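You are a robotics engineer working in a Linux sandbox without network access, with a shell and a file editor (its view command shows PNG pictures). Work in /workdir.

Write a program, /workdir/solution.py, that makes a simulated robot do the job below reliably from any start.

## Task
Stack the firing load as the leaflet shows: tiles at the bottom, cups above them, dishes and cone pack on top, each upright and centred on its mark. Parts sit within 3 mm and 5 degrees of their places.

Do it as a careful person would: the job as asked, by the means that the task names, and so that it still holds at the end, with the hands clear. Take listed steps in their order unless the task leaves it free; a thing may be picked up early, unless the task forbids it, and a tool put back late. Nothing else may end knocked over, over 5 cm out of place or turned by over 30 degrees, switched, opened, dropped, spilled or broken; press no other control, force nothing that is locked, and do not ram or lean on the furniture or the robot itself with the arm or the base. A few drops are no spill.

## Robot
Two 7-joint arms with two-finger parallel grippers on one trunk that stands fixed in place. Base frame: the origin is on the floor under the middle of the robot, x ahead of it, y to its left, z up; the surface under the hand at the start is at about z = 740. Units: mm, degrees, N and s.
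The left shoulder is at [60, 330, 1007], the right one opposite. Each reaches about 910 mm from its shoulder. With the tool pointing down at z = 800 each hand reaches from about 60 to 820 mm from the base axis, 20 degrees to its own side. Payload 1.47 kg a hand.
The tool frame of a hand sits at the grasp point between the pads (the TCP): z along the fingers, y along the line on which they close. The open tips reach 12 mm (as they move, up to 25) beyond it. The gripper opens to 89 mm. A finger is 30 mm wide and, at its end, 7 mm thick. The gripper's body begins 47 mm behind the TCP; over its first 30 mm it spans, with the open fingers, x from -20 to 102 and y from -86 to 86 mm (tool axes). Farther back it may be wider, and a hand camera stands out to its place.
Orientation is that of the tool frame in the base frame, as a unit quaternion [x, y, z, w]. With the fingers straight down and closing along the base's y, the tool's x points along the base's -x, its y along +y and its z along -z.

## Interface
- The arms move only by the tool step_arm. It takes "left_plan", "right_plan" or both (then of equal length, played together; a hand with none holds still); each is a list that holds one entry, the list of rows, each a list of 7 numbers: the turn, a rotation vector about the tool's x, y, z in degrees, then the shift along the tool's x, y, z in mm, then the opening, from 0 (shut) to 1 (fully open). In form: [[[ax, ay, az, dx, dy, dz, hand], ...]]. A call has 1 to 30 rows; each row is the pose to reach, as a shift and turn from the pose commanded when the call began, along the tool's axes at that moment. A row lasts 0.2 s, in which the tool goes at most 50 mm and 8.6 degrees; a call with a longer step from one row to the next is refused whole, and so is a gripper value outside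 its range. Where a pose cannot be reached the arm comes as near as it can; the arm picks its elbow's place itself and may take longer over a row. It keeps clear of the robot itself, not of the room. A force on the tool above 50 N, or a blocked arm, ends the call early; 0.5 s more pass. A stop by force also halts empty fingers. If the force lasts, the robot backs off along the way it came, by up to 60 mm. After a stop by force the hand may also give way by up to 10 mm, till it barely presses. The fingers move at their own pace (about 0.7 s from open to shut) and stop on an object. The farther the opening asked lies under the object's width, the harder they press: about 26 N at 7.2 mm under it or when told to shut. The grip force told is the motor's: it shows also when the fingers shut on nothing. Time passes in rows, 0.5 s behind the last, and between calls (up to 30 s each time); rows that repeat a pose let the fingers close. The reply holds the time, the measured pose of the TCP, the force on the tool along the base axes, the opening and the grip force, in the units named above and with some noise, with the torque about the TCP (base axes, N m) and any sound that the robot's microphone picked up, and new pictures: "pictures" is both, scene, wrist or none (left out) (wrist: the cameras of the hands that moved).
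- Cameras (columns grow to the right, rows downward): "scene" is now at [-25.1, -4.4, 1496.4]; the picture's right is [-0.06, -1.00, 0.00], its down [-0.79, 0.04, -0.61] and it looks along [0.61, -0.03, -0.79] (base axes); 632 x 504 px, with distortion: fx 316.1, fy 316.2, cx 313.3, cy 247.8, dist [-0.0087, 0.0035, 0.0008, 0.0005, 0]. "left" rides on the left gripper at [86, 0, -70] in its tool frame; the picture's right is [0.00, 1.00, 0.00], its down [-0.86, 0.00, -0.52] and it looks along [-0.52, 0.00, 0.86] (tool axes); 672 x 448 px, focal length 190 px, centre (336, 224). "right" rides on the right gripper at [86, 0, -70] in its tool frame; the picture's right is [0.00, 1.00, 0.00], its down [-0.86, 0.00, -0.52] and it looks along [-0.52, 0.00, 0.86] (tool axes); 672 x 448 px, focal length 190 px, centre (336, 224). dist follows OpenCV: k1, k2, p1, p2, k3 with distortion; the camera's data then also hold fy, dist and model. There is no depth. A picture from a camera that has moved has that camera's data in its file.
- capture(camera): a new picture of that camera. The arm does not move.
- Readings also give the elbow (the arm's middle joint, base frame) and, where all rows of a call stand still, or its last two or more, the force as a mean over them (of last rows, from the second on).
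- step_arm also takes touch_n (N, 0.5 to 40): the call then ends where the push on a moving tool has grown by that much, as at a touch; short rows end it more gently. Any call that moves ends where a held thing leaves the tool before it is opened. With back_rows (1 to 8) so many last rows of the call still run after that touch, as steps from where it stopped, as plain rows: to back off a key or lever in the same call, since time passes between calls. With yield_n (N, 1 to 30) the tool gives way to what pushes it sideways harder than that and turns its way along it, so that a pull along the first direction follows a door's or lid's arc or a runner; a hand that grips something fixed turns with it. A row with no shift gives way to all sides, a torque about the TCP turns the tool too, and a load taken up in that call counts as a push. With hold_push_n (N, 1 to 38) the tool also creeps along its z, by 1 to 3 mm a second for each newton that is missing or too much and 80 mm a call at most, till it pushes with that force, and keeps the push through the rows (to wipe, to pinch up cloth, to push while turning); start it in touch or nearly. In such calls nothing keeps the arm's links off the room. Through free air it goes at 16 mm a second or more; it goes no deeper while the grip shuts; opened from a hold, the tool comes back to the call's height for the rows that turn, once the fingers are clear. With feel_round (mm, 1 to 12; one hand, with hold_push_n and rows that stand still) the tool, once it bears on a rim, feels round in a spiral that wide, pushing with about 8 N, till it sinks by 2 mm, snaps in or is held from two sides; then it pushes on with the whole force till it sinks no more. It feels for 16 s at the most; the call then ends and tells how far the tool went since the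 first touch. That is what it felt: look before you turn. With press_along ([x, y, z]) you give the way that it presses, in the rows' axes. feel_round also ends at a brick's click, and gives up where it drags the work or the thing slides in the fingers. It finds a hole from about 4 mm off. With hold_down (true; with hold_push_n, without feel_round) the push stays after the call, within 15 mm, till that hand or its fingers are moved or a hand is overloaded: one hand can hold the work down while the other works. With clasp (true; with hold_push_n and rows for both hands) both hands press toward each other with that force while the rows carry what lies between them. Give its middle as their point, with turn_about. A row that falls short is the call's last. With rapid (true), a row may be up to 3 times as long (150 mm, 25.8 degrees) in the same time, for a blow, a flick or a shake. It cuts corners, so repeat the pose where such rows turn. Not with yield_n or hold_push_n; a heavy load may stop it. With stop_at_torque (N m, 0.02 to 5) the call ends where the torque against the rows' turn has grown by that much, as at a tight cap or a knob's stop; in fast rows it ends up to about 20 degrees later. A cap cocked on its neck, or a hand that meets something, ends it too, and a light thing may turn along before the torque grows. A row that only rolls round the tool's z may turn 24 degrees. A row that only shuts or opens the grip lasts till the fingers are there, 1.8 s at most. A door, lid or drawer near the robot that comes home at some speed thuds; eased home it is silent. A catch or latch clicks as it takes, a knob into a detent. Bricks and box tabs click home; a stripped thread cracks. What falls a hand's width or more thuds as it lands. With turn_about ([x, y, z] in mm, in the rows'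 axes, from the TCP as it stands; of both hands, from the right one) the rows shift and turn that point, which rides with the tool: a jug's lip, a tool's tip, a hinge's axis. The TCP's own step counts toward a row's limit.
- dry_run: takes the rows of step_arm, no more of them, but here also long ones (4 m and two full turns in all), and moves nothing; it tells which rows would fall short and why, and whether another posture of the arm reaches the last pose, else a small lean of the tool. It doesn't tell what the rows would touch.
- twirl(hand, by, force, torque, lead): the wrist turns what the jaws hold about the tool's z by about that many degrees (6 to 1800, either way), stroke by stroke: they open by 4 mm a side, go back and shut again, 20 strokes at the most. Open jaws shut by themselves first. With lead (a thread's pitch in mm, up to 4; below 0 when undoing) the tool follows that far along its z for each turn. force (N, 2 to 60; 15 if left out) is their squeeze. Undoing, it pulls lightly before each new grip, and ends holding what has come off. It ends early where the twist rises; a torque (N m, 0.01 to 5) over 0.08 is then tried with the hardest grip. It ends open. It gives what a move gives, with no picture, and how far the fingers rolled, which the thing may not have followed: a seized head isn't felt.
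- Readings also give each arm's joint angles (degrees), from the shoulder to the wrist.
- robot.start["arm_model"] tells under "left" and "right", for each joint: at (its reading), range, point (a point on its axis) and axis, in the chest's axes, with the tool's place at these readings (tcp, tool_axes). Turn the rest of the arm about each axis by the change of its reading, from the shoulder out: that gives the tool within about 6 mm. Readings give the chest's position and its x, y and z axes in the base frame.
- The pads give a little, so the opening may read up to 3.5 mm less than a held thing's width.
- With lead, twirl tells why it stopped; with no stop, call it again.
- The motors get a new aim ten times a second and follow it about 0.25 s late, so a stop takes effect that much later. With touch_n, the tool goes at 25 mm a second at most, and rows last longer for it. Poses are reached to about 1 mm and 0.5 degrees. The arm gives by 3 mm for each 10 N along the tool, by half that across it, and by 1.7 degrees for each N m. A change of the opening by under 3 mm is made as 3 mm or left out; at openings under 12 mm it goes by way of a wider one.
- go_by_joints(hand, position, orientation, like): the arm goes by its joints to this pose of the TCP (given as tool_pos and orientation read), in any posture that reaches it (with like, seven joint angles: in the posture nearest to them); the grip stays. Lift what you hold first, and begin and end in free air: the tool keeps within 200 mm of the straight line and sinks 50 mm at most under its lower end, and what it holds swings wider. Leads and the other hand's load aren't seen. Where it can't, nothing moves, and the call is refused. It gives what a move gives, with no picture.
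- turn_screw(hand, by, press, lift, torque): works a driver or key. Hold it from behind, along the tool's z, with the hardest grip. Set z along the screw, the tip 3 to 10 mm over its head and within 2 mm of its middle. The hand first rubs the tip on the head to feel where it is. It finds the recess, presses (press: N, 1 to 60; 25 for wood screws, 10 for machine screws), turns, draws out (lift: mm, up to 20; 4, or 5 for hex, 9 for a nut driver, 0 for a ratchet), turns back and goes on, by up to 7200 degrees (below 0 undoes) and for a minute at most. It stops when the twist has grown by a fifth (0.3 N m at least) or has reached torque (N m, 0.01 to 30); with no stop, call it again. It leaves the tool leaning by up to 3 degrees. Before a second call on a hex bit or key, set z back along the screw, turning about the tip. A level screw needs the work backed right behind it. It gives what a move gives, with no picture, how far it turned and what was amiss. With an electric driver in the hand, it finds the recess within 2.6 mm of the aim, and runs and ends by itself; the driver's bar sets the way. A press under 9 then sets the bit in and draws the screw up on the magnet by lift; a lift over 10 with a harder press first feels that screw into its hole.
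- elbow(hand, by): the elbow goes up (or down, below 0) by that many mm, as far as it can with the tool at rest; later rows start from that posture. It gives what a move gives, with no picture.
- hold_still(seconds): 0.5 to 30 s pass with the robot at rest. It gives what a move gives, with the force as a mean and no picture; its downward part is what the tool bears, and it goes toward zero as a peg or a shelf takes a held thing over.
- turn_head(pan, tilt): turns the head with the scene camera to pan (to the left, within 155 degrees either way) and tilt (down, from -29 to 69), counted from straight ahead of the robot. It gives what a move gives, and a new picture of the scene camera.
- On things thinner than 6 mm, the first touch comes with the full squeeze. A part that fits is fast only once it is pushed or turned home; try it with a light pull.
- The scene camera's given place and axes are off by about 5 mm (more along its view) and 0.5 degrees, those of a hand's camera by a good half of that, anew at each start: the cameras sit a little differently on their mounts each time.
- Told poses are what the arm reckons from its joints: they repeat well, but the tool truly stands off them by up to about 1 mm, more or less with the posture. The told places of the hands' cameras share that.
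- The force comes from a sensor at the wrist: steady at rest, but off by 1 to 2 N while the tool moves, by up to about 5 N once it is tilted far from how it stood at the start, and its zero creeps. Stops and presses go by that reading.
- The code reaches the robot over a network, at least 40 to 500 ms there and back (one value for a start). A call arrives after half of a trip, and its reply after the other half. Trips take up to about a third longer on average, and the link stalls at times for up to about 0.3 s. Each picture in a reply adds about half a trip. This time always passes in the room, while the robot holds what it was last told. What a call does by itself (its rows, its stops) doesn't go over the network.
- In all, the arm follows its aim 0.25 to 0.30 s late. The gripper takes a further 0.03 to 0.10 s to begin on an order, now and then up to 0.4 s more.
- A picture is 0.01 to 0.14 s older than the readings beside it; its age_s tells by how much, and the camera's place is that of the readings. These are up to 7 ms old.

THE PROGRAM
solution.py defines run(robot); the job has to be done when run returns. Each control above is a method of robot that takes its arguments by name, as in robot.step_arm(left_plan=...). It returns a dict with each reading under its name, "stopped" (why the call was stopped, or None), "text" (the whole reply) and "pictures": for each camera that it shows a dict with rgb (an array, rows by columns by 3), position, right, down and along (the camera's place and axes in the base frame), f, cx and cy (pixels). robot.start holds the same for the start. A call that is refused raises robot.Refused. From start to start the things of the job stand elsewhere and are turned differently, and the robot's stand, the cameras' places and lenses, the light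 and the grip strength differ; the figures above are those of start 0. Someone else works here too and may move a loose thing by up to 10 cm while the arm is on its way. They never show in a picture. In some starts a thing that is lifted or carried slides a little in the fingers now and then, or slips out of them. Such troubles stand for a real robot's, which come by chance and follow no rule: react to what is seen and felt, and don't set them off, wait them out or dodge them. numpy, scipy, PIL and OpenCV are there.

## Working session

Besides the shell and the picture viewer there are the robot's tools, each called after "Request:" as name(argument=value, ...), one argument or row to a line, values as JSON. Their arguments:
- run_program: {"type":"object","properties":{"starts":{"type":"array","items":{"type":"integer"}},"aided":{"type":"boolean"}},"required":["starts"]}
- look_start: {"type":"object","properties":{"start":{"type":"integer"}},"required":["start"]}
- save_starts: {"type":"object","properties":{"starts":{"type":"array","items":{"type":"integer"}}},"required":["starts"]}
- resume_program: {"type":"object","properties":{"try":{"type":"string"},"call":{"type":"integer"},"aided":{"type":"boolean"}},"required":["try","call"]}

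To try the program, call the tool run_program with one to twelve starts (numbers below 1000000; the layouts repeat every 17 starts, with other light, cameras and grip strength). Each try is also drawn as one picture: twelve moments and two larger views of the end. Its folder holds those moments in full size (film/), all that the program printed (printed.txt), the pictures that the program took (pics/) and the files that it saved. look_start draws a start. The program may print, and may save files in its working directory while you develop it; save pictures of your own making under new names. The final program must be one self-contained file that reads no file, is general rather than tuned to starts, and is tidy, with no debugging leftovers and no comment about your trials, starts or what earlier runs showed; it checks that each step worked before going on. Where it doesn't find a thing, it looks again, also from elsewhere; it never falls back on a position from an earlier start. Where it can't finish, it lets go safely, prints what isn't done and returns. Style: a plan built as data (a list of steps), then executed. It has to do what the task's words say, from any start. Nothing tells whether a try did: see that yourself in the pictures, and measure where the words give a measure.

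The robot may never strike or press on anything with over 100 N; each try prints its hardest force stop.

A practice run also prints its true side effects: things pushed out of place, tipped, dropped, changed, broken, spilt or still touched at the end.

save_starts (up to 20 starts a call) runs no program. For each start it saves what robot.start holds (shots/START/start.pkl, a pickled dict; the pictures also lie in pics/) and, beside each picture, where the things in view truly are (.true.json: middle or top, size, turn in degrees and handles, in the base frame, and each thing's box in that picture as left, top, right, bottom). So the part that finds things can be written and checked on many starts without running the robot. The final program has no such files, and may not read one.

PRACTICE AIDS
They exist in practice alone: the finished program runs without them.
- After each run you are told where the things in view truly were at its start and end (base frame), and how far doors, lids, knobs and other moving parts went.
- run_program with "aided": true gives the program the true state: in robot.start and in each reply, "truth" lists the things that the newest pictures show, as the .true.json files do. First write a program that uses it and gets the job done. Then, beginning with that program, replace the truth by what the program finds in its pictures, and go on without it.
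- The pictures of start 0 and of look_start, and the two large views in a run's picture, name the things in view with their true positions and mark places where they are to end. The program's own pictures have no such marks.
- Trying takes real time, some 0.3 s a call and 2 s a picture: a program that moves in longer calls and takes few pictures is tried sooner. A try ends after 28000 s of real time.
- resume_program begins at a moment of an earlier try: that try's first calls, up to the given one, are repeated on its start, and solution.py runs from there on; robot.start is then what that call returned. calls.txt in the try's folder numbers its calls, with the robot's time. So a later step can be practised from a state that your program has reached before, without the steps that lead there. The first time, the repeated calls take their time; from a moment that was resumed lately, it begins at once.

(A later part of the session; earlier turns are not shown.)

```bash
    """The easiest way to take an upright part to the target."""
    kind, best = thing.kind, Route()
    turns = kind.grip_turns or np.arange(0.0, 360.0, 15.0)
    widths = [kind.width(by) for by in turns]
    for lean in (lean for lean in LEANS if abs(lean) <= kind.max_lean + more_lean):
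        lean_cost = abs(lean) * 2.5 / kind.max_lean
        if lean_cost >= best.cost:
            break
        grips = [standing_grip(kind, by, lean) for by in turns]
        hover = hover_height(thing, thing.pose @ grips[0])
        for hand in hands:
            picks, places = ([pose_cost(hand, frame @ grip, rise, width + 2 * kind.room, relief)
                              for grip, width in zip(grips, widths)] for frame, rise in ((thing.pose, hover), (target, 30.0)))
            for i, j in product(range(len(turns)), repeat=2):
                twist = turns[j] - turns[i]
                cost = (lean_cost + picks[i] + places[j] + (widths[i] - min(widths)) / 40.0
                        + abs(wrap(yaw_of(thing.pose) - yaw_of(target) - twist)) / 600.0)
                if cost < best.cost and not (kind.symmetry and wrap(twist, kind.symmetry)):
                    best = Route(cost, hand, widths[i], grips[i], twist, target)
    return best


def turning_routes(hands, thing, roll, spots, relief):
    """Ways to take a fallen part and set it on one of the spots at that roll, the easiest first."""
    kind, routes = thing.kind, []
    width = kind.width(90.0)
    leans = (0.0, -15.0, 15.0, -30.0, 30.0) if roll == thing.roll else (-60.0, -53.0, -45.0, 30.0, 37.0, 45.0)
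    for hand, yaw, lean in product(hands, (90.0, 270.0), leans):
        grip, drop = turning_grip(kind, (thing.roll, roll), yaw, lean)
        tool = thing.pose @ grip
        pick = pose_cost(hand, tool, hover_height(thing, tool), width + 2 * kind.room, relief) + abs(lean) / 100.0
        if np.isfinite(pick) and (kind.rest(roll) @ grip)[2, 2] < -0.45:
            for spot in spots:
                target = shifted(spot @ kind.rest(roll), drop * UP)
                cost = (pick + pose_cost(hand, target @ grip, 60.0, width + 2 * kind.room, relief) + gap(spot, tool) / 300.0
                        + max(0.0, 120.0 - hand.spare_reach(target @ grip)) / 60.0)
                routes.append(Route(cost, hand, width, grip, 0.0, target))
    return sorted((route for route in routes if np.isfinite(route.cost)), key=lambda route: route.cost)


def free_spots(kind, table, relief, yaws, roll=0):
    """Level poses on the bare table at which a part would rest with room round it."""
    outline = apply(kind.rest(roll), outline_points(kind.solids[0], 20.0)) * (1, 1, 0)
    for x, y, yaw in product(np.arange(400.0, 641.0, 40.0), np.arange(-400.0, 401.0, 40.0), yaws):
        spot = upright(x, y, table.z, yaw)
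        points = apply(spot, outline)
        cells = np.round(to_cells(points)).astype(int)
        if table.top[cells[:, 1], cells[:, 0]].all() and relief.lift_needed(points, MARGINS[0]) < 1.0:
            yield spot


def way(hand, target, relief):
    """Poses that take the tool, and what it holds, to the target: over the things on the table,
    and before those that are too tall for that."""
    points = np.vstack([gripper_points(round(opening)) for opening in (hand.opening, hand.asked or hand.opening)])
    if hand.held:
        # What is held may slide down in the fingers on the way.
        outline = np.vstack([outline_points(solid) for solid in hand.held.kind.solids])
        sag = np.clip(hand.held.kind.overlap - 8.0, 3.0, 16.0)
        points = np.vstack([points, apply(hand.in_hand, outline), apply(hand.in_hand, outline - sag * UP)])
    start, ways = hand.aim, []
    for limit in (np.inf, 660.0, 620.0, 580.0, 540.0, 500.0, 460.0):
        pulls = [max(0.0, end[0, 3] - limit) for end in (start, target)]
        if ways and not any(pulls):
            continue
        corners = [start, shifted(start, (-pulls[0], 0, 0)), shifted(target, (-pulls[1], 0, 0)), target]
        frames = [start] + [frame for a, b in zip(corners, corners[1:]) for frame in hand.between(a, b, 12.0, 5.0)]
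        lifts, margins = np.array([relief.way_over(apply(frame, points)) for frame in frames]).T
        # The ends are given; only what lies between them can bar the way.
        free = [gap(frame, start) < 15 or gap(frame, target) < 15 for frame in frames]
        margins = np.where(free, np.maximum(margins, 0.5), margins)
        lifts = maximum_filter1d(lifts, 3)
        lifts = np.minimum(np.maximum.accumulate(lifts), np.maximum.accumulate(lifts[::-1])[::-1])
        lifts = np.array([(lifts - 6.0 * np.abs(np.arange(len(lifts)) - i)).max() for i in range(len(lifts))])
        frames = [shifted(frame, lift * UP) for frame, lift in zip(frames, lifts)]
        shortfall = max(0.0, 5.0 - min(hand.spare_reach(frame) for frame in frames))
        cost = (max(frame[2, 3] for frame in frames) + 0.2 * sum(pulls) + 30.0 * shortfall
                + np.sum(60.0 / (margins + 0.01) - 60.0 / (MARGINS[0] + 0.01)))
        ways.append((cost, margins.min(), frames))
    _, margin, frames = min(ways, key=lambda option: option[0])
    if not margin:
        hand.missed.append(target)
        raise Setback(f"the {hand.name} hand has no free way")
    return frames[:-1:2] + [frames[-1], target]


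def outline_points(solid, grow=0.0):
    if solid.half_y is None:
        return np.vstack([solid.corners(grow), ring(solid.half_x / 2, solid.low, 6)])
    axes = [np.linspace(-half, half, int(half / 10) + 2) for half in (solid.half_x + grow, solid.half_y + grow)]
    return np.stack(np.meshgrid(*axes, (solid.low, solid.high)), -1).reshape(-1, 3)


E
cat > src/60_job.py <<'E'
# ------------------------------------------------------------------------------------------
# The job
# ------------------------------------------------------------------------------------------

@dataclass(frozen=True)
class Place:
    """Put a part on a shelf (0 is the bottom one), at a spot in the shelf's axes, so high over it."""
    words: str
    kind: Kind
    level: int
    spot: tuple = (0.0, 0.0)
    rise: float = 0.0


@dataclass(frozen=True)
class Review:
    """Look whether everything on a shelf still stands as it should."""
    words: str
    level: int


PLAN = [
    Place("the first tile on the bottom shelf", TILE, 0, RINGS[0]),
    Place("the second tile on the bottom shelf", TILE, 0, RINGS[1]),
    Place("the first short prop on its peg", SHORT_PROP, 0, PEGS[0]),
    Place("the second short prop on its peg", SHORT_PROP, 0, PEGS[1]),
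    Place("the third short prop on its peg", SHORT_PROP, 0, PEGS[2]),
    Review("the check of the bottom shelf", 0),
    Place("the middle shelf on the short props", SHELF, 0, rise=SHORT_PROP.shoulder),
    Place("the first cup on the middle shelf", CUP, 1, RINGS[0]),
    Place("the second cup on the middle shelf", CUP, 1, RINGS[1]),
    Place("the first tall prop on its spigot", TALL_PROP, 1, PEGS[0]),
    Place("the second tall prop on its spigot", TALL_PROP, 1, PEGS[1]),
    Place("the third tall prop on its spigot", TALL_PROP, 1, PEGS[2]),
    Review("the check of the middle shelf", 1),
    Place("the top shelf on the tall props", SHELF, 1, rise=TALL_PROP.shoulder),
    Place("the cone pack on the top shelf", CONES, 2, RECTANGLE),
    Place("the first dish on the top shelf", DISH, 2, RINGS[0]),
    Place("the second dish on the top shelf", DISH, 2, RINGS[1]),
    Review("the check of the top shelf", 2),
]

# Poses of the left tool (x, y, height over the table, yaw, lean); the right one's are mirrored.
PARKED = (400.0, 440.0, 290.0, 30.0, 0.0)
VIEWS = ((500.0, 380.0, 230.0, 20.0, 0.0), (600.0, 330.0, 210.0, 90.0, 0.0), (600.0, 260.0, 200.0, 180.0, -20.0),
         (560.0, 150.0, 200.0, 265.0, 0.0), (540.0, 40.0, 190.0, 110.0, -15.0), (580.0, 60.0, 190.0, 0.0, 20.0))
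OTHER_VIEWS = ((430.0, 300.0, 200.0, 60.0, 0.0), (480.0, 400.0, 200.0, 150.0, 0.0), (450.0, 200.0, 200.0, 220.0, 0.0),
               (440.0, 60.0, 200.0, 70.0, 0.0))
ATTEMPTS = 9                  # at one step; moving a part to a better spot first counts as one
AIMED = (0.8, 1.5)            # mm and degrees: a part is set down anew while it is farther off
ALLOWED = (2.0, 3.0)          # and taken up anew if it is farther off once let go
SEATED = 2.2                  # how far over its seat a part may seem to stand
FEELERS = ((0, 0), (0, 0), (1.8, 0), (-1.8, 0), (0, 1.8), (0, -1.8))    # shifts at which a peg is felt for


class Job:
    def __init__(self, robot):
        self.robot = robot
        self.hands = [Hand(robot, "left"), Hand(robot, "right")]
        self.table = Table()
        self.base = None
        self.done = {}          # for each step that is done, the thing that it placed
        self.calibrated = False

    def carry_out(self, plan):
        """Works through the steps, and tells which of them are left undone."""
        attempts, unsure = Counter(), True
        while True:
            left = [step for step in plan if step not in self.done]
            if not left or attempts[left[0]] >= ATTEMPTS:
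                return left
            step = left[0]
            attempts[step] += 1
            try:
                if unsure:
                    self.empty_hands()
                    self.survey(thorough=attempts[step] > 3)
                    unsure = False
                    attempts[step] -= 1
                elif isinstance(step, Place):
                    self.place(step)
                else:
                    self.review(step)
            except (Setback, self.robot.Refused) as trouble:
                print(f"At {step.words}: {trouble}.")
                unsure = True

    def withdraw(self):
        """Leaves both hands empty and clear of the work."""
        for action in (self.empty_hands, *(lambda hand=hand: self.retire(hand) for hand in self.hands)):
            try:
                action()
            except (Setback, self.robot.Refused) as trouble:
                print(f"While withdrawing: {trouble}.")

    # The stack

    @property
    def stacked(self):
        return [thing for thing in (self.base, *self.done.values()) if thing]

    @property
    def shelves(self):
        return [thing for thing in self.stacked if isinstance(thing.kind, Shelf)]

    def place_of(self, step):
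        shelf = self.shelves[step.level]
        return shelf.pose @ pose((*step.spot, shelf.kind.height + step.rise))

    def in_place(self, step, thing, limits):
        place, period = self.place_of(step), thing.kind.symmetry
        turned = abs(wrap(yaw_of(place) - yaw_of(thing.pose), period)) if period else 0.0
        note("  misfit", step.words, gap(place, thing.pose), turned)  # DBG
        return gap(place, thing.pose) <= limits[0] and turned <= limits[1]

    def reopen(self, steps):
        """Takes steps as not done, and with them the check of the uppermost shelf."""
        for step in steps:
            print(f"To be done again: {step.words}.")
            del self.done[step]
        for step in list(self.done):
            if isinstance(step, Review) and step.level >= len(self.shelves) - 1:
                del self.done[step]

    # Moving about

    def station(self, hand, x, y, height, yaw, lean):
        return pose((x, hand.side * y, self.table.z + height), tool_axes(hand.side * yaw, lean))

    def travel(self, hand, target):
        hand.go(*way(hand, target, Relief(self.table, [hand.held])))

    def park(self, hand):
        parked = self.station(hand, *PARKED)
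        if gap(hand.pose, parked) > 5 and (self.base or not hand.cramped):
            self.travel(hand, parked)
        if hand.cramped:
            note("easing", hand.name, hand.joints)  # DBG
            hand.ease(parked)

    def make_room(self, hand):
        for other in self.hands:
            if other is not hand or hand.cramped:
                self.park(other)

    def retire(self, hand):
        """Parks a hand; what it may still hold is set down where the hand is."""
        if hand.holding:
            hand.move(shifted(hand.aim, (self.table.z - hand.aim[2, 3]) * UP), speed=3.0, touch_n=3.0)
            self.let_go(hand)
        self.park(hand)

    # Looking

    def look_from(self, hand, station):
        """A picture from that pose, or from nearer by if the leaflet is in the way."""
        relief = Relief(self.table)
        while relief.way_over(apply(station, gripper_points(FULL_OPENING)))[1] < MARGINS[1] and station[0, 3] > 400:
            station = shifted(station, (-10.0, 0, 0))
        hand.asked = FULL_OPENING
        self.travel(hand, station)
        return hand.look()

    def look_round(self, views):
        pictures = []
        for hand in self.hands:
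            self.make_room(hand)
            pictures += [self.look_from(hand, self.station(hand, *view)) for view in views]
        return pictures

    def survey(self, thorough):
        """Finds all things anew; if some are missing, with more pictures from elsewhere."""
        pictures = self.look_round(VIEWS)
        if not self.calibrated:
            survey = Survey(pictures, self.table.z)
            survey.find_standing((BASE, SHELF))
            self.table.z = calibrate(pictures, survey.things, self.table.z)
            self.calibrated = bool(survey.things)
        if thorough or not self.take_stock(pictures):
            self.take_stock(pictures + self.look_round(OTHER_VIEWS))
        if not self.base:
            raise Setback("the bottom shelf is not to be seen")

    def take_stock(self, pictures):
        """Brings the stack and the loose things up to date; False if parts are missing."""
        table = self.table
        table.things = self.find_stack(pictures)
        survey = Survey(pictures, table.z, table.things)
        for kinds in ((BASE, SHELF), (CUP, DISH, TILE, CONES), (TALL_PROP, SHORT_PROP)):
            survey.find_standing(kinds)
        self.base = next((thing for thing in survey.things if thing.kind is BASE), None)
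        survey.find_strays(self.shelves[-1:] + [t for t in survey.things if t.kind is SHELF and t not in self.stacked])
        table.things = survey.things
        table.top, table.bulk = survey.surroundings()
        note("stock", [kind.name for kind in survey.missing()])  # DBG
        check_stock(table, pictures)  # DBG
        return not survey.missing()

    def find_stack(self, pictures):
        """The things that still stand on the stack; the steps of all others are reopened."""
        while self.done:
            self.table.things = self.stacked
            near = nearest(pictures, self.base.pose)
            if self.measure_stack(near, 8.0):
                return self.confirm(near, (3.5, 5.0)) + self.stacked
            last = max((PLAN.index(step) for step in self.done if getattr(step, "kind", None) is SHELF), default=0)
            self.reopen([step for step in self.done if PLAN.index(step) >= last])
        return []

    def measure(self, thing, pictures, span, match=0.45, depth=False):
        """Brings a resting thing's pose up to date; False if it isn't about there.  With depth,
        its size in the picture also corrects its height, as the arm reckons it in this posture."""
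        twists = SLIDE_AND_TURN if thing.kind.symmetry or thing.roll % 180 else SLIDE
        spans, stiffness = (span, span, span / 2)[:len(twists)], [0.02] * len(twists) + [5.0] * depth
        twists = np.vstack([twists, FREE[2]]) if depth else twists
        found = fit(thing.kind, thing.pose, pictures, twists, spans, self.table.others(thing), np.array(stiffness))
        note("measure", thing.kind.name, found.pose[:3, 3], yaw_of(found.pose), "moved", found.pose[:3, 3] - thing.pose[:3, 3], found.match, found.seen, true_of(thing, pictures[-1], found.pose))  # DBG
        snap(thing.kind, found.pose, pictures, self.table.others(thing))  # DBG
        if found.good(match, 0.15):
            thing.pose = found.pose
        return found.good(match, 0.15)

    def measure_stack(self, pictures, span=5.0):
        """Measures the uppermost shelf, and takes along the stack and what is on it."""
        shelf = self.shelves[-1]
        before = shelf.pose
        riders = [t for t in self.table.others(shelf, *(hand.held for hand in self.hands))
                  if t in self.stacked or shelf.bears(t)]
        if not self.measure(shelf, pictures, span, depth=True):
            return False
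        for thing in riders:
            thing.pose = shelf.pose @ inverse(before) @ thing.pose
        return True

    def sight_stack(self, *pictures):
        if not self.measure_stack(pictures):
            raise Setback("the stack is not where it was")

    def confirm(self, pictures, limits):
        """Measures what stands on the uppermost shelf, and reopens the steps whose things are
        gone or off their places.  Gives the things that are off their places."""
        standing = {step: thing for step, thing in self.done.items() if thing and step.level == len(self.shelves) - 1}
        gone = [step for step, thing in standing.items() if not self.measure(thing, pictures, 4.0, 0.5)]
        off = [step for step, thing in standing.items() if step not in gone and not self.in_place(step, thing, limits)]
        self.reopen(gone + off)
        self.table.things = self.table.others(*(standing[step] for step in gone))
        return [standing[step] for step in off]

    def review(self, step):
        shelf = self.shelves[step.level]
        hand = self.hands[0] if shelf.pose[1, 3] > 0 else self.hands[1]
        self.make_room(hand)
        x, y, height = min(shelf.pose[0, 3], 640.0), hand.side * shelf.pose[1, 3], shelf.top - self.table.z + 110.0
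        pictures = [self.look_from(hand, self.station(hand, x, y, height, yaw, 0.0)) for yaw in (0.0, 90.0)]
        tag_all(pictures, "review", shelf)  # DBG
        self.sight_stack(*pictures)
        steps, things = len(self.done), len(self.table.things)
        self.confirm(pictures, ALLOWED)
        if len(self.table.things) < things:
            raise Setback("a part is gone from its place")
        if len(self.done) == steps:
            self.done[step] = None

    # Taking up and setting down

    def pick(self, thing, route):
        hand, kind = route.hand, thing.kind
        hover = hover_height(thing, thing.pose @ route.grip)

        def grip(height=0.0):
            return shifted(thing.pose @ route.grip, height * UP)

        self.make_room(hand)
        hand.asked = route.width + 2 * kind.room
        self.travel(hand, grip(hover))
        if not self.measure(thing, [hand.look()], 8.0, depth=True):
            raise Setback(f"the {kind.name} is not where it was")
        tag_last("hover", thing)  # DBG
        hand.go(grip(hover - HOVER / 2), speed=12.0)
        if not hand.move(grip(), speed=5.0, touch_n=4.0):
            if hand.pose[2, 3] > grip(3.0)[2, 3]:
                hand.missed.append(grip())
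                raise Setback(f"the fingers met something on the way down to the {kind.name}")
            hand.go(shifted(hand.aim, 1.5 * UP))
        if not self.measure(thing, [hand.look()], 4.0, 0.35, depth=True):
            raise Setback(f"the {kind.name} is not between the fingers")
        tag_last("round", thing)  # DBG
        if gap(hand.pose, grip()) > 1.2:
            hand.settle(grip(hand.pose[2, 3] - grip()[2, 3]), 0.8)
        hand.grip(0.0)
        note("gripped", hand.opening, hand.force, inverse(hand.pose)[:3] @ thing.pose[:, 3])  # DBG
        if abs(hand.opening - route.width) > 4.0:
            raise Setback(f"the fingers did not close on the {kind.name} as they should")
        thing.pose = centred(thing, hand.pose, route.grip)
        self.measure(thing, [hand.look()], 1.0, 0.35, depth=True)
        tag_last("gripped", thing)  # DBG
        hand.held, hand.held_width, hand.taken_from = thing, hand.opening, thing.pose
        hand.in_hand = inverse(hand.pose) @ thing.pose
        note("in hand", hand.in_hand[:3, 3])  # DBG
        hand.go(shifted(hand.aim, (15.0 + (kind.engages if self.base.bears(thing) else 0.0)) * UP), speed=8.0)

    def check_hold(self, hand):
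        """Takes a picture, and finds in it whether what the hand holds has slid in the fingers."""
        thing, picture = hand.held, hand.look()
        kind, frame, axes = thing.kind, hand.pose @ hand.in_hand, hand.pose[:3, :3]
        tag_last("hold", thing)  # DBG
        if not hand.holding:
            raise Setback(f"the {kind.name} has left the fingers")
        if kind is SHELF:
            twists = np.array([[*axes[:, 0], 0, 0, 0], [*axes[:, 2], 0, 0, 0], [0, 0, 0, *axes[:, 1]], [*axes[:, 1], 0, 0, 0]])
            found = fit(kind, frame, [picture], twists, (6.0, 7.0, 9.0))
        else:
            fits = [fit(kind, shifted(frame, -sunk * UP), [picture], FREE[[2]], (6.0,)) for sunk in np.arange(0.0, kind.overlap, 9.0)]
            found = max(fits, key=lambda f: f.match - 0.003 * abs(f.pose[2, 3] - frame[2, 3]))
        note("hold", kind.name, found.pose[:3, 3] - frame[:3, 3], turn_between(frame, found.pose), found.match, found.seen, hand.opening, true_of(thing, picture, found.pose))  # DBG
        snap(kind, found.pose, [picture])  # DBG
        if not found.good(0.35, 0.1):
            raise Setback(f"the {kind.name} has shifted in the fingers")
        if np.abs(apply(found.pose, kind.corners()) - apply(frame, kind.corners())).max() > 1.5:
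            hand.in_hand = inverse(hand.pose) @ found.pose
            print("slid", kind.name, (found.pose[:3, 3] - frame[:3, 3]).round(1), turn_between(frame, found.pose).round(1))  # DBG
        thing.pose = hand.pose @ hand.in_hand
        true_hold(hand, picture)  # DBG
        return picture

    def lower(self, hand, seat):
        """Goes straight down till what the hand holds bears; False if it then stands too high."""
        for force in (3.0, 8.0):
            height = (hand.pose @ hand.in_hand)[2, 3] - seat[2, 3]
            if hand.move(shifted(hand.aim, -(height + 8.0) * UP), speed=1.2, touch_n=force) or not hand.holding:
                raise Setback(f"the {hand.held.kind.name} did not come to stand")
            note("down", force, (hand.pose @ hand.in_hand)[:3, 3] - seat[:3, 3], hand.force)  # DBG
            if (hand.pose @ hand.in_hand)[2, 3] - seat[2, 3] > SEATED:
                self.check_hold(hand)
            hand.held.pose = hand.pose @ hand.in_hand
            if hand.held.pose[2, 3] - seat[2, 3] <= SEATED:
                return True
        return False

    def let_go(self, hand):
        """Opens the fingers and lifts them clear."""
        thing = hand.held
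        thing.pose = hand.pose @ hand.in_hand
        hand.grip(hand.held_width + 2 * thing.kind.room + 1.0)
        hand.held = None
        hand.go(shifted(hand.aim, hover_height(thing, hand.aim) * UP), speed=12.0)

    def put_down(self, hand, target):
        """Sets what the hand holds on a free spot."""
        thing = hand.held
        self.travel(hand, shifted(target, 25.0 * UP) @ inverse(hand.in_hand))
        self.lower(hand, target)
        self.let_go(hand)
        thing.pose = shifted(target, (self.table.z - apply(target, thing.kind.corners())[:, 2].min()) * UP)
        if not self.measure(thing, [hand.look()], 8.0):
            raise Setback(f"the {thing.kind.name} is not where it was put")

    def empty_hands(self):
        """After a setback: puts back what a hand still holds, and lifts the fingers clear."""
        for hand in self.hands:
            if hand.holding:
                hand.go(shifted(hand.aim, 25.0 * UP), speed=8.0)
                self.travel(hand, shifted(hand.taken_from, 25.0 * UP) @ inverse(hand.in_hand))
                self.lower(hand, hand.taken_from)
                self.let_go(hand)
            elif hand.pose[2, 3] < self.table.z + 180.0:
                hand.held = None
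                hand.grip(hand.asked or hand.opening + 16.0)
                hand.move(shifted(hand.aim, 60.0 * UP), speed=12.0)
            hand.held = None

    # Bringing a part within easy reach

    def relay(self, thing, target):
        """Moves a thing to a free spot from which a hand can take it to the target."""
        kind, relief = thing.kind, Relief(self.table, [thing])
        spots = free_spots(kind, self.table, relief, np.arange(0.0, kind.symmetry or 1.0, 45.0))
        spots = sorted(spots, key=lambda spot: gap(spot, thing.pose) + gap(spot, target) + spot[0, 3])
        options = []
        for spot in spots[:400:5]:
            onward = best_route(self.hands, Thing(kind, spot), target, relief)
            first = best_route(self.hands, thing, spot, relief, 17.0) if np.isfinite(onward.cost) else onward
            if np.isfinite(first.cost):
                options.append((first.cost + onward.cost, first))
            if len(options) > 5:
                break
        if not options:
            raise Setback(f"no hand can bring the {kind.name} to its place")
        self.shift(thing, min(options, key=lambda option: option[0])[1])

    def set_upright(self, thing):
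        """Gives a fallen thing a quarter turn toward upright, or else lays it where that can be done."""
        kind, relief = thing.kind, Relief(self.table, [thing])
        for roll in (90 if thing.roll == 180 else 0, thing.roll):
            yaws = np.arange(0.0, 360.0, 30.0) if roll == 0 else (240.0, 270.0, 300.0)
            spots = [spot for spot in free_spots(kind, self.table, relief, yaws, roll) if 430 < spot[0, 3] < 570]
            spots = sorted(spots, key=lambda spot: gap(spot, thing.pose))[:60 * len(yaws):5]
            for route in turning_routes(self.hands, thing, roll, spots, relief)[:60:3]:
                self.make_room(route.hand)
                tools = [frame @ route.grip for frame in (thing.pose, route.target)]
                if route.hand.reaches(*(shifted(tool, height * UP) for tool in tools for height in (60.0, 0.0, 60.0))):
                    return self.shift(thing, route)
        raise Setback(f"no hand can set the {kind.name} upright")

    def shift(self, thing, route):
        print("SHIFT", thing.kind.name, thing.roll, thing.pose[:3, 3], route.target[:3, 3], route.hand.name, round(route.cost, 1), [round(180 - tilt_of(f @ route.grip)) for f in (thing.pose, route.target)])  # DBG
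        self.pick(thing, route)
        self.put_down(route.hand, route.target @ upright(0, 0, 0, route.twist))

    # One step

    def place(self, step):
        """Brings a part to its place, or else one move nearer to that."""
        kind, target = step.kind, self.place_of(step)
        loose = [thing for thing in self.table.others(*self.stacked) if thing.kind is kind]
        if len(loose) < sum(getattr(later, "kind", None) is kind for later in PLAN if later not in self.done):
            raise Setback(f"a {kind.name} is not to be seen")
        loose = [thing for thing in loose if self.base.bears(thing)] or loose
        fallen = [thing for thing in loose if thing.roll]
        if fallen:
            return self.set_upright(fallen[0])
        routes = {thing: best_route(self.hands, thing, target, Relief(self.table, [thing])) for thing in loose}
        thing = min(loose, key=lambda t: routes[t].cost + (gap(t.pose, target) if self.base.bears(t) else 0.0))
        route, hand = routes[thing], routes[thing].hand
        if not np.isfinite(route.cost):
            return self.relay(thing, target)
        note("=====", step.words, hand.name, route.cost, 180 - tilt_of(route.grip), tool_yaw(route.grip), route.twist)  # DBG

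        if kind is SHELF:
            # The shelf will hide the props, so they are sighted beforehand, in the same posture.
            self.make_room(hand)
            self.sight_stack(self.look_from(hand, shifted(target @ route.grip, 45.0 * UP)))
        self.pick(thing, route)
        self.seat(step, hand, route.twist)
        self.let_go(hand)
        thing.pose = self.place_of(step) @ upright(0, 0, 0, route.twist)
        picture = hand.look()
        tag_last("after", thing)  # DBG
        if kind is not SHELF:
            self.sight_stack(picture)
        if not self.measure(thing, [picture], 4.0, 0.7 if kind is SHELF else 0.5):
            raise Setback(f"the {kind.name} does not stand where it was put")
        report(self, step, thing, picture)  # DBG
        if kind is SHELF:
            thing.pose = self.place_of(step)
            self.done[step] = thing
            self.sight_stack(picture)
        elif self.in_place(step, thing, ALLOWED):
            self.done[step] = thing

    def seat(self, step, hand, twist):
        """Carries what the hand holds to its place and lowers it till it stands there."""
        thing, kind = hand.held, step.kind

        def tool(height, aside=(0.0, 0.0)):
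            return shifted(self.place_of(step) @ upright(0, 0, 0, twist), (*aside, kind.engages + height)) @ inverse(hand.in_hand)

        def sight():
            picture = self.check_hold(hand)
            if kind is not SHELF:
                self.sight_stack(picture)

        self.travel(hand, tool(22.0))
        sight()
        hand.move(tool(5.0), speed=5.0, touch_n=8.0)
        for count, aside in enumerate(FEELERS):
            if kind.engages or not count:
                sight()
            hand.settle(tool(2.5, aside if kind.engages else (0.0, 0.0)))
            seated = self.lower(hand, self.place_of(step))
            if kind.engages and seated:
                return
            if not kind.engages:
                if not seated:
                    break
                if self.stands_well(step, hand, twist) or count == 2:
                    return
            print("again", step.words, seated)  # DBG
            hand.go(shifted(hand.aim, (tool(3.0)[2, 3] - hand.aim[2, 3]) * UP), speed=8.0)
        raise Setback(f"the {kind.name} does not go down to its seat")

    def stands_well(self, step, hand, twist):
        """Measures a part that stands on the shelf, still held, against its mark."""
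        thing, picture = hand.held, hand.look()
        tag_last("down", thing)  # DBG
        self.sight_stack(picture)
        thing.pose = upright(*thing.pose[:2, 3], self.place_of(step)[2, 3], yaw_of(thing.pose))
        if self.measure(thing, [picture], 2.5):
            hand.in_hand = inverse(hand.pose) @ thing.pose
        return self.in_place(step, thing, AIMED)


def centred(thing, tool, grip):
    """A thing's pose once the fingers have closed on it, which centres it and squares it up."""
    local = inverse(tool) @ thing.pose
    squared = pose(local[:3, 3], inverse(grip)[:3, :3]) if thing.kind.symmetry or thing.roll % 180 else local
    return tool @ shifted(squared, (0.0, -apply(squared, thing.kind.solids[0].high / 2 * UP)[1], 0.0))


def run(robot):
    job = Job(robot)
    left = job.carry_out(PLAN)
    job.withdraw()
    print("Not done: " + "; ".join(step.words for step in left) + "." if left else "The firing load is stacked.")
E
python3 - <<'E'
p='/workdir/src/20_fit.py'; s=open(p).read()
s=s.replace("def calibrate(pictures, shelves, things, table_z):","def calibrate(pictures, shelves, table_z):").replace("Moves the mounts and the things,","Moves the mounts and the shelves,")
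s=s.replace("others = [t for t in things if t is not shelf]","others = [other for other in shelves if other is not shelf]")
s=s.replace('''        for thing in things:
            thing.pose = shifted(thing.pose, step[0] * UP)
        for s, shelf in enumerate(shelves):
            shelf.pose = nudged(shelf.pose, step[first_shelf + 3 * s:first_shelf + 3 * s + 3] @ SLIDE_AND_TURN)
''','''        for s, shelf in enumerate(shelves):
            shelf.pose = nudged(shelf.pose, [*step[first_shelf + 3 * s:first_shelf + 3 * s + 3], step[0]] @ LEVEL)
''')
open(p,'w').write(s)
p='/workdir/dev/dbg.py'; s=open(p).read()
s=s.replace("        if CHEAT: hand.in_hand=inverse(hand.pose)@shifted(hand.held.pose,t['centre']-c)\nCHEAT=True\n","")
s=s.replace("(np.linalg.norm(t['centre']-c)>2.8 or t['tilt']>2.5)","(np.linalg.norm(t['centre']-c)>3.5 or abs(t['tilt']-tilt_of(hand.held.pose))>2.5)").replace("print('SLID'","print('MISHELD'")
s=s.replace("note('placed',step.words,job.misfit(step,thing),","note('placed',step.words,").replace("if np.linalg.norm(d)>2.6 or t['tilt']>1.5: print('OFF',step.words,d.round(1),t['tilt'],np.round(job.misfit(step,thing),1))","if np.linalg.norm(d)>3.6 or t['tilt']>1.5: print('OFF',step.words,d.round(1),t['tilt'])")
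s=s.replace("if d>4 or t['tilt']>4: print","if d>5: print")
s=s.replace("def _logged_look","""def tag_last(name,thing=None):
    e=_LOG[-1]; e['tag']=name; e['thing']=next((i for i,t in enumerate(_JOB[0].table.things) if t is thing),None)
def tag_all(pics,name,thing=None):
    for p in pics: tag(p,name,thing)
def _logged_look""")
open(p,'w').write(s)
p='/workdir/dev/core.py'; s=open(p).read()
s=s.replace("def true_of(*a)","def tag_last(*a): pass\ndef tag_all(*a): pass\ndef true_of(*a)").replace("class FakeRobot:\n","class FakeRobot:\n    class Refused(Exception): pass\n")
open(p,'w').write(s)
E
python3 dev/build.py && python3 -m pyflakes solution.py 2>/dev/null | head
```

```text
1894 lines
```

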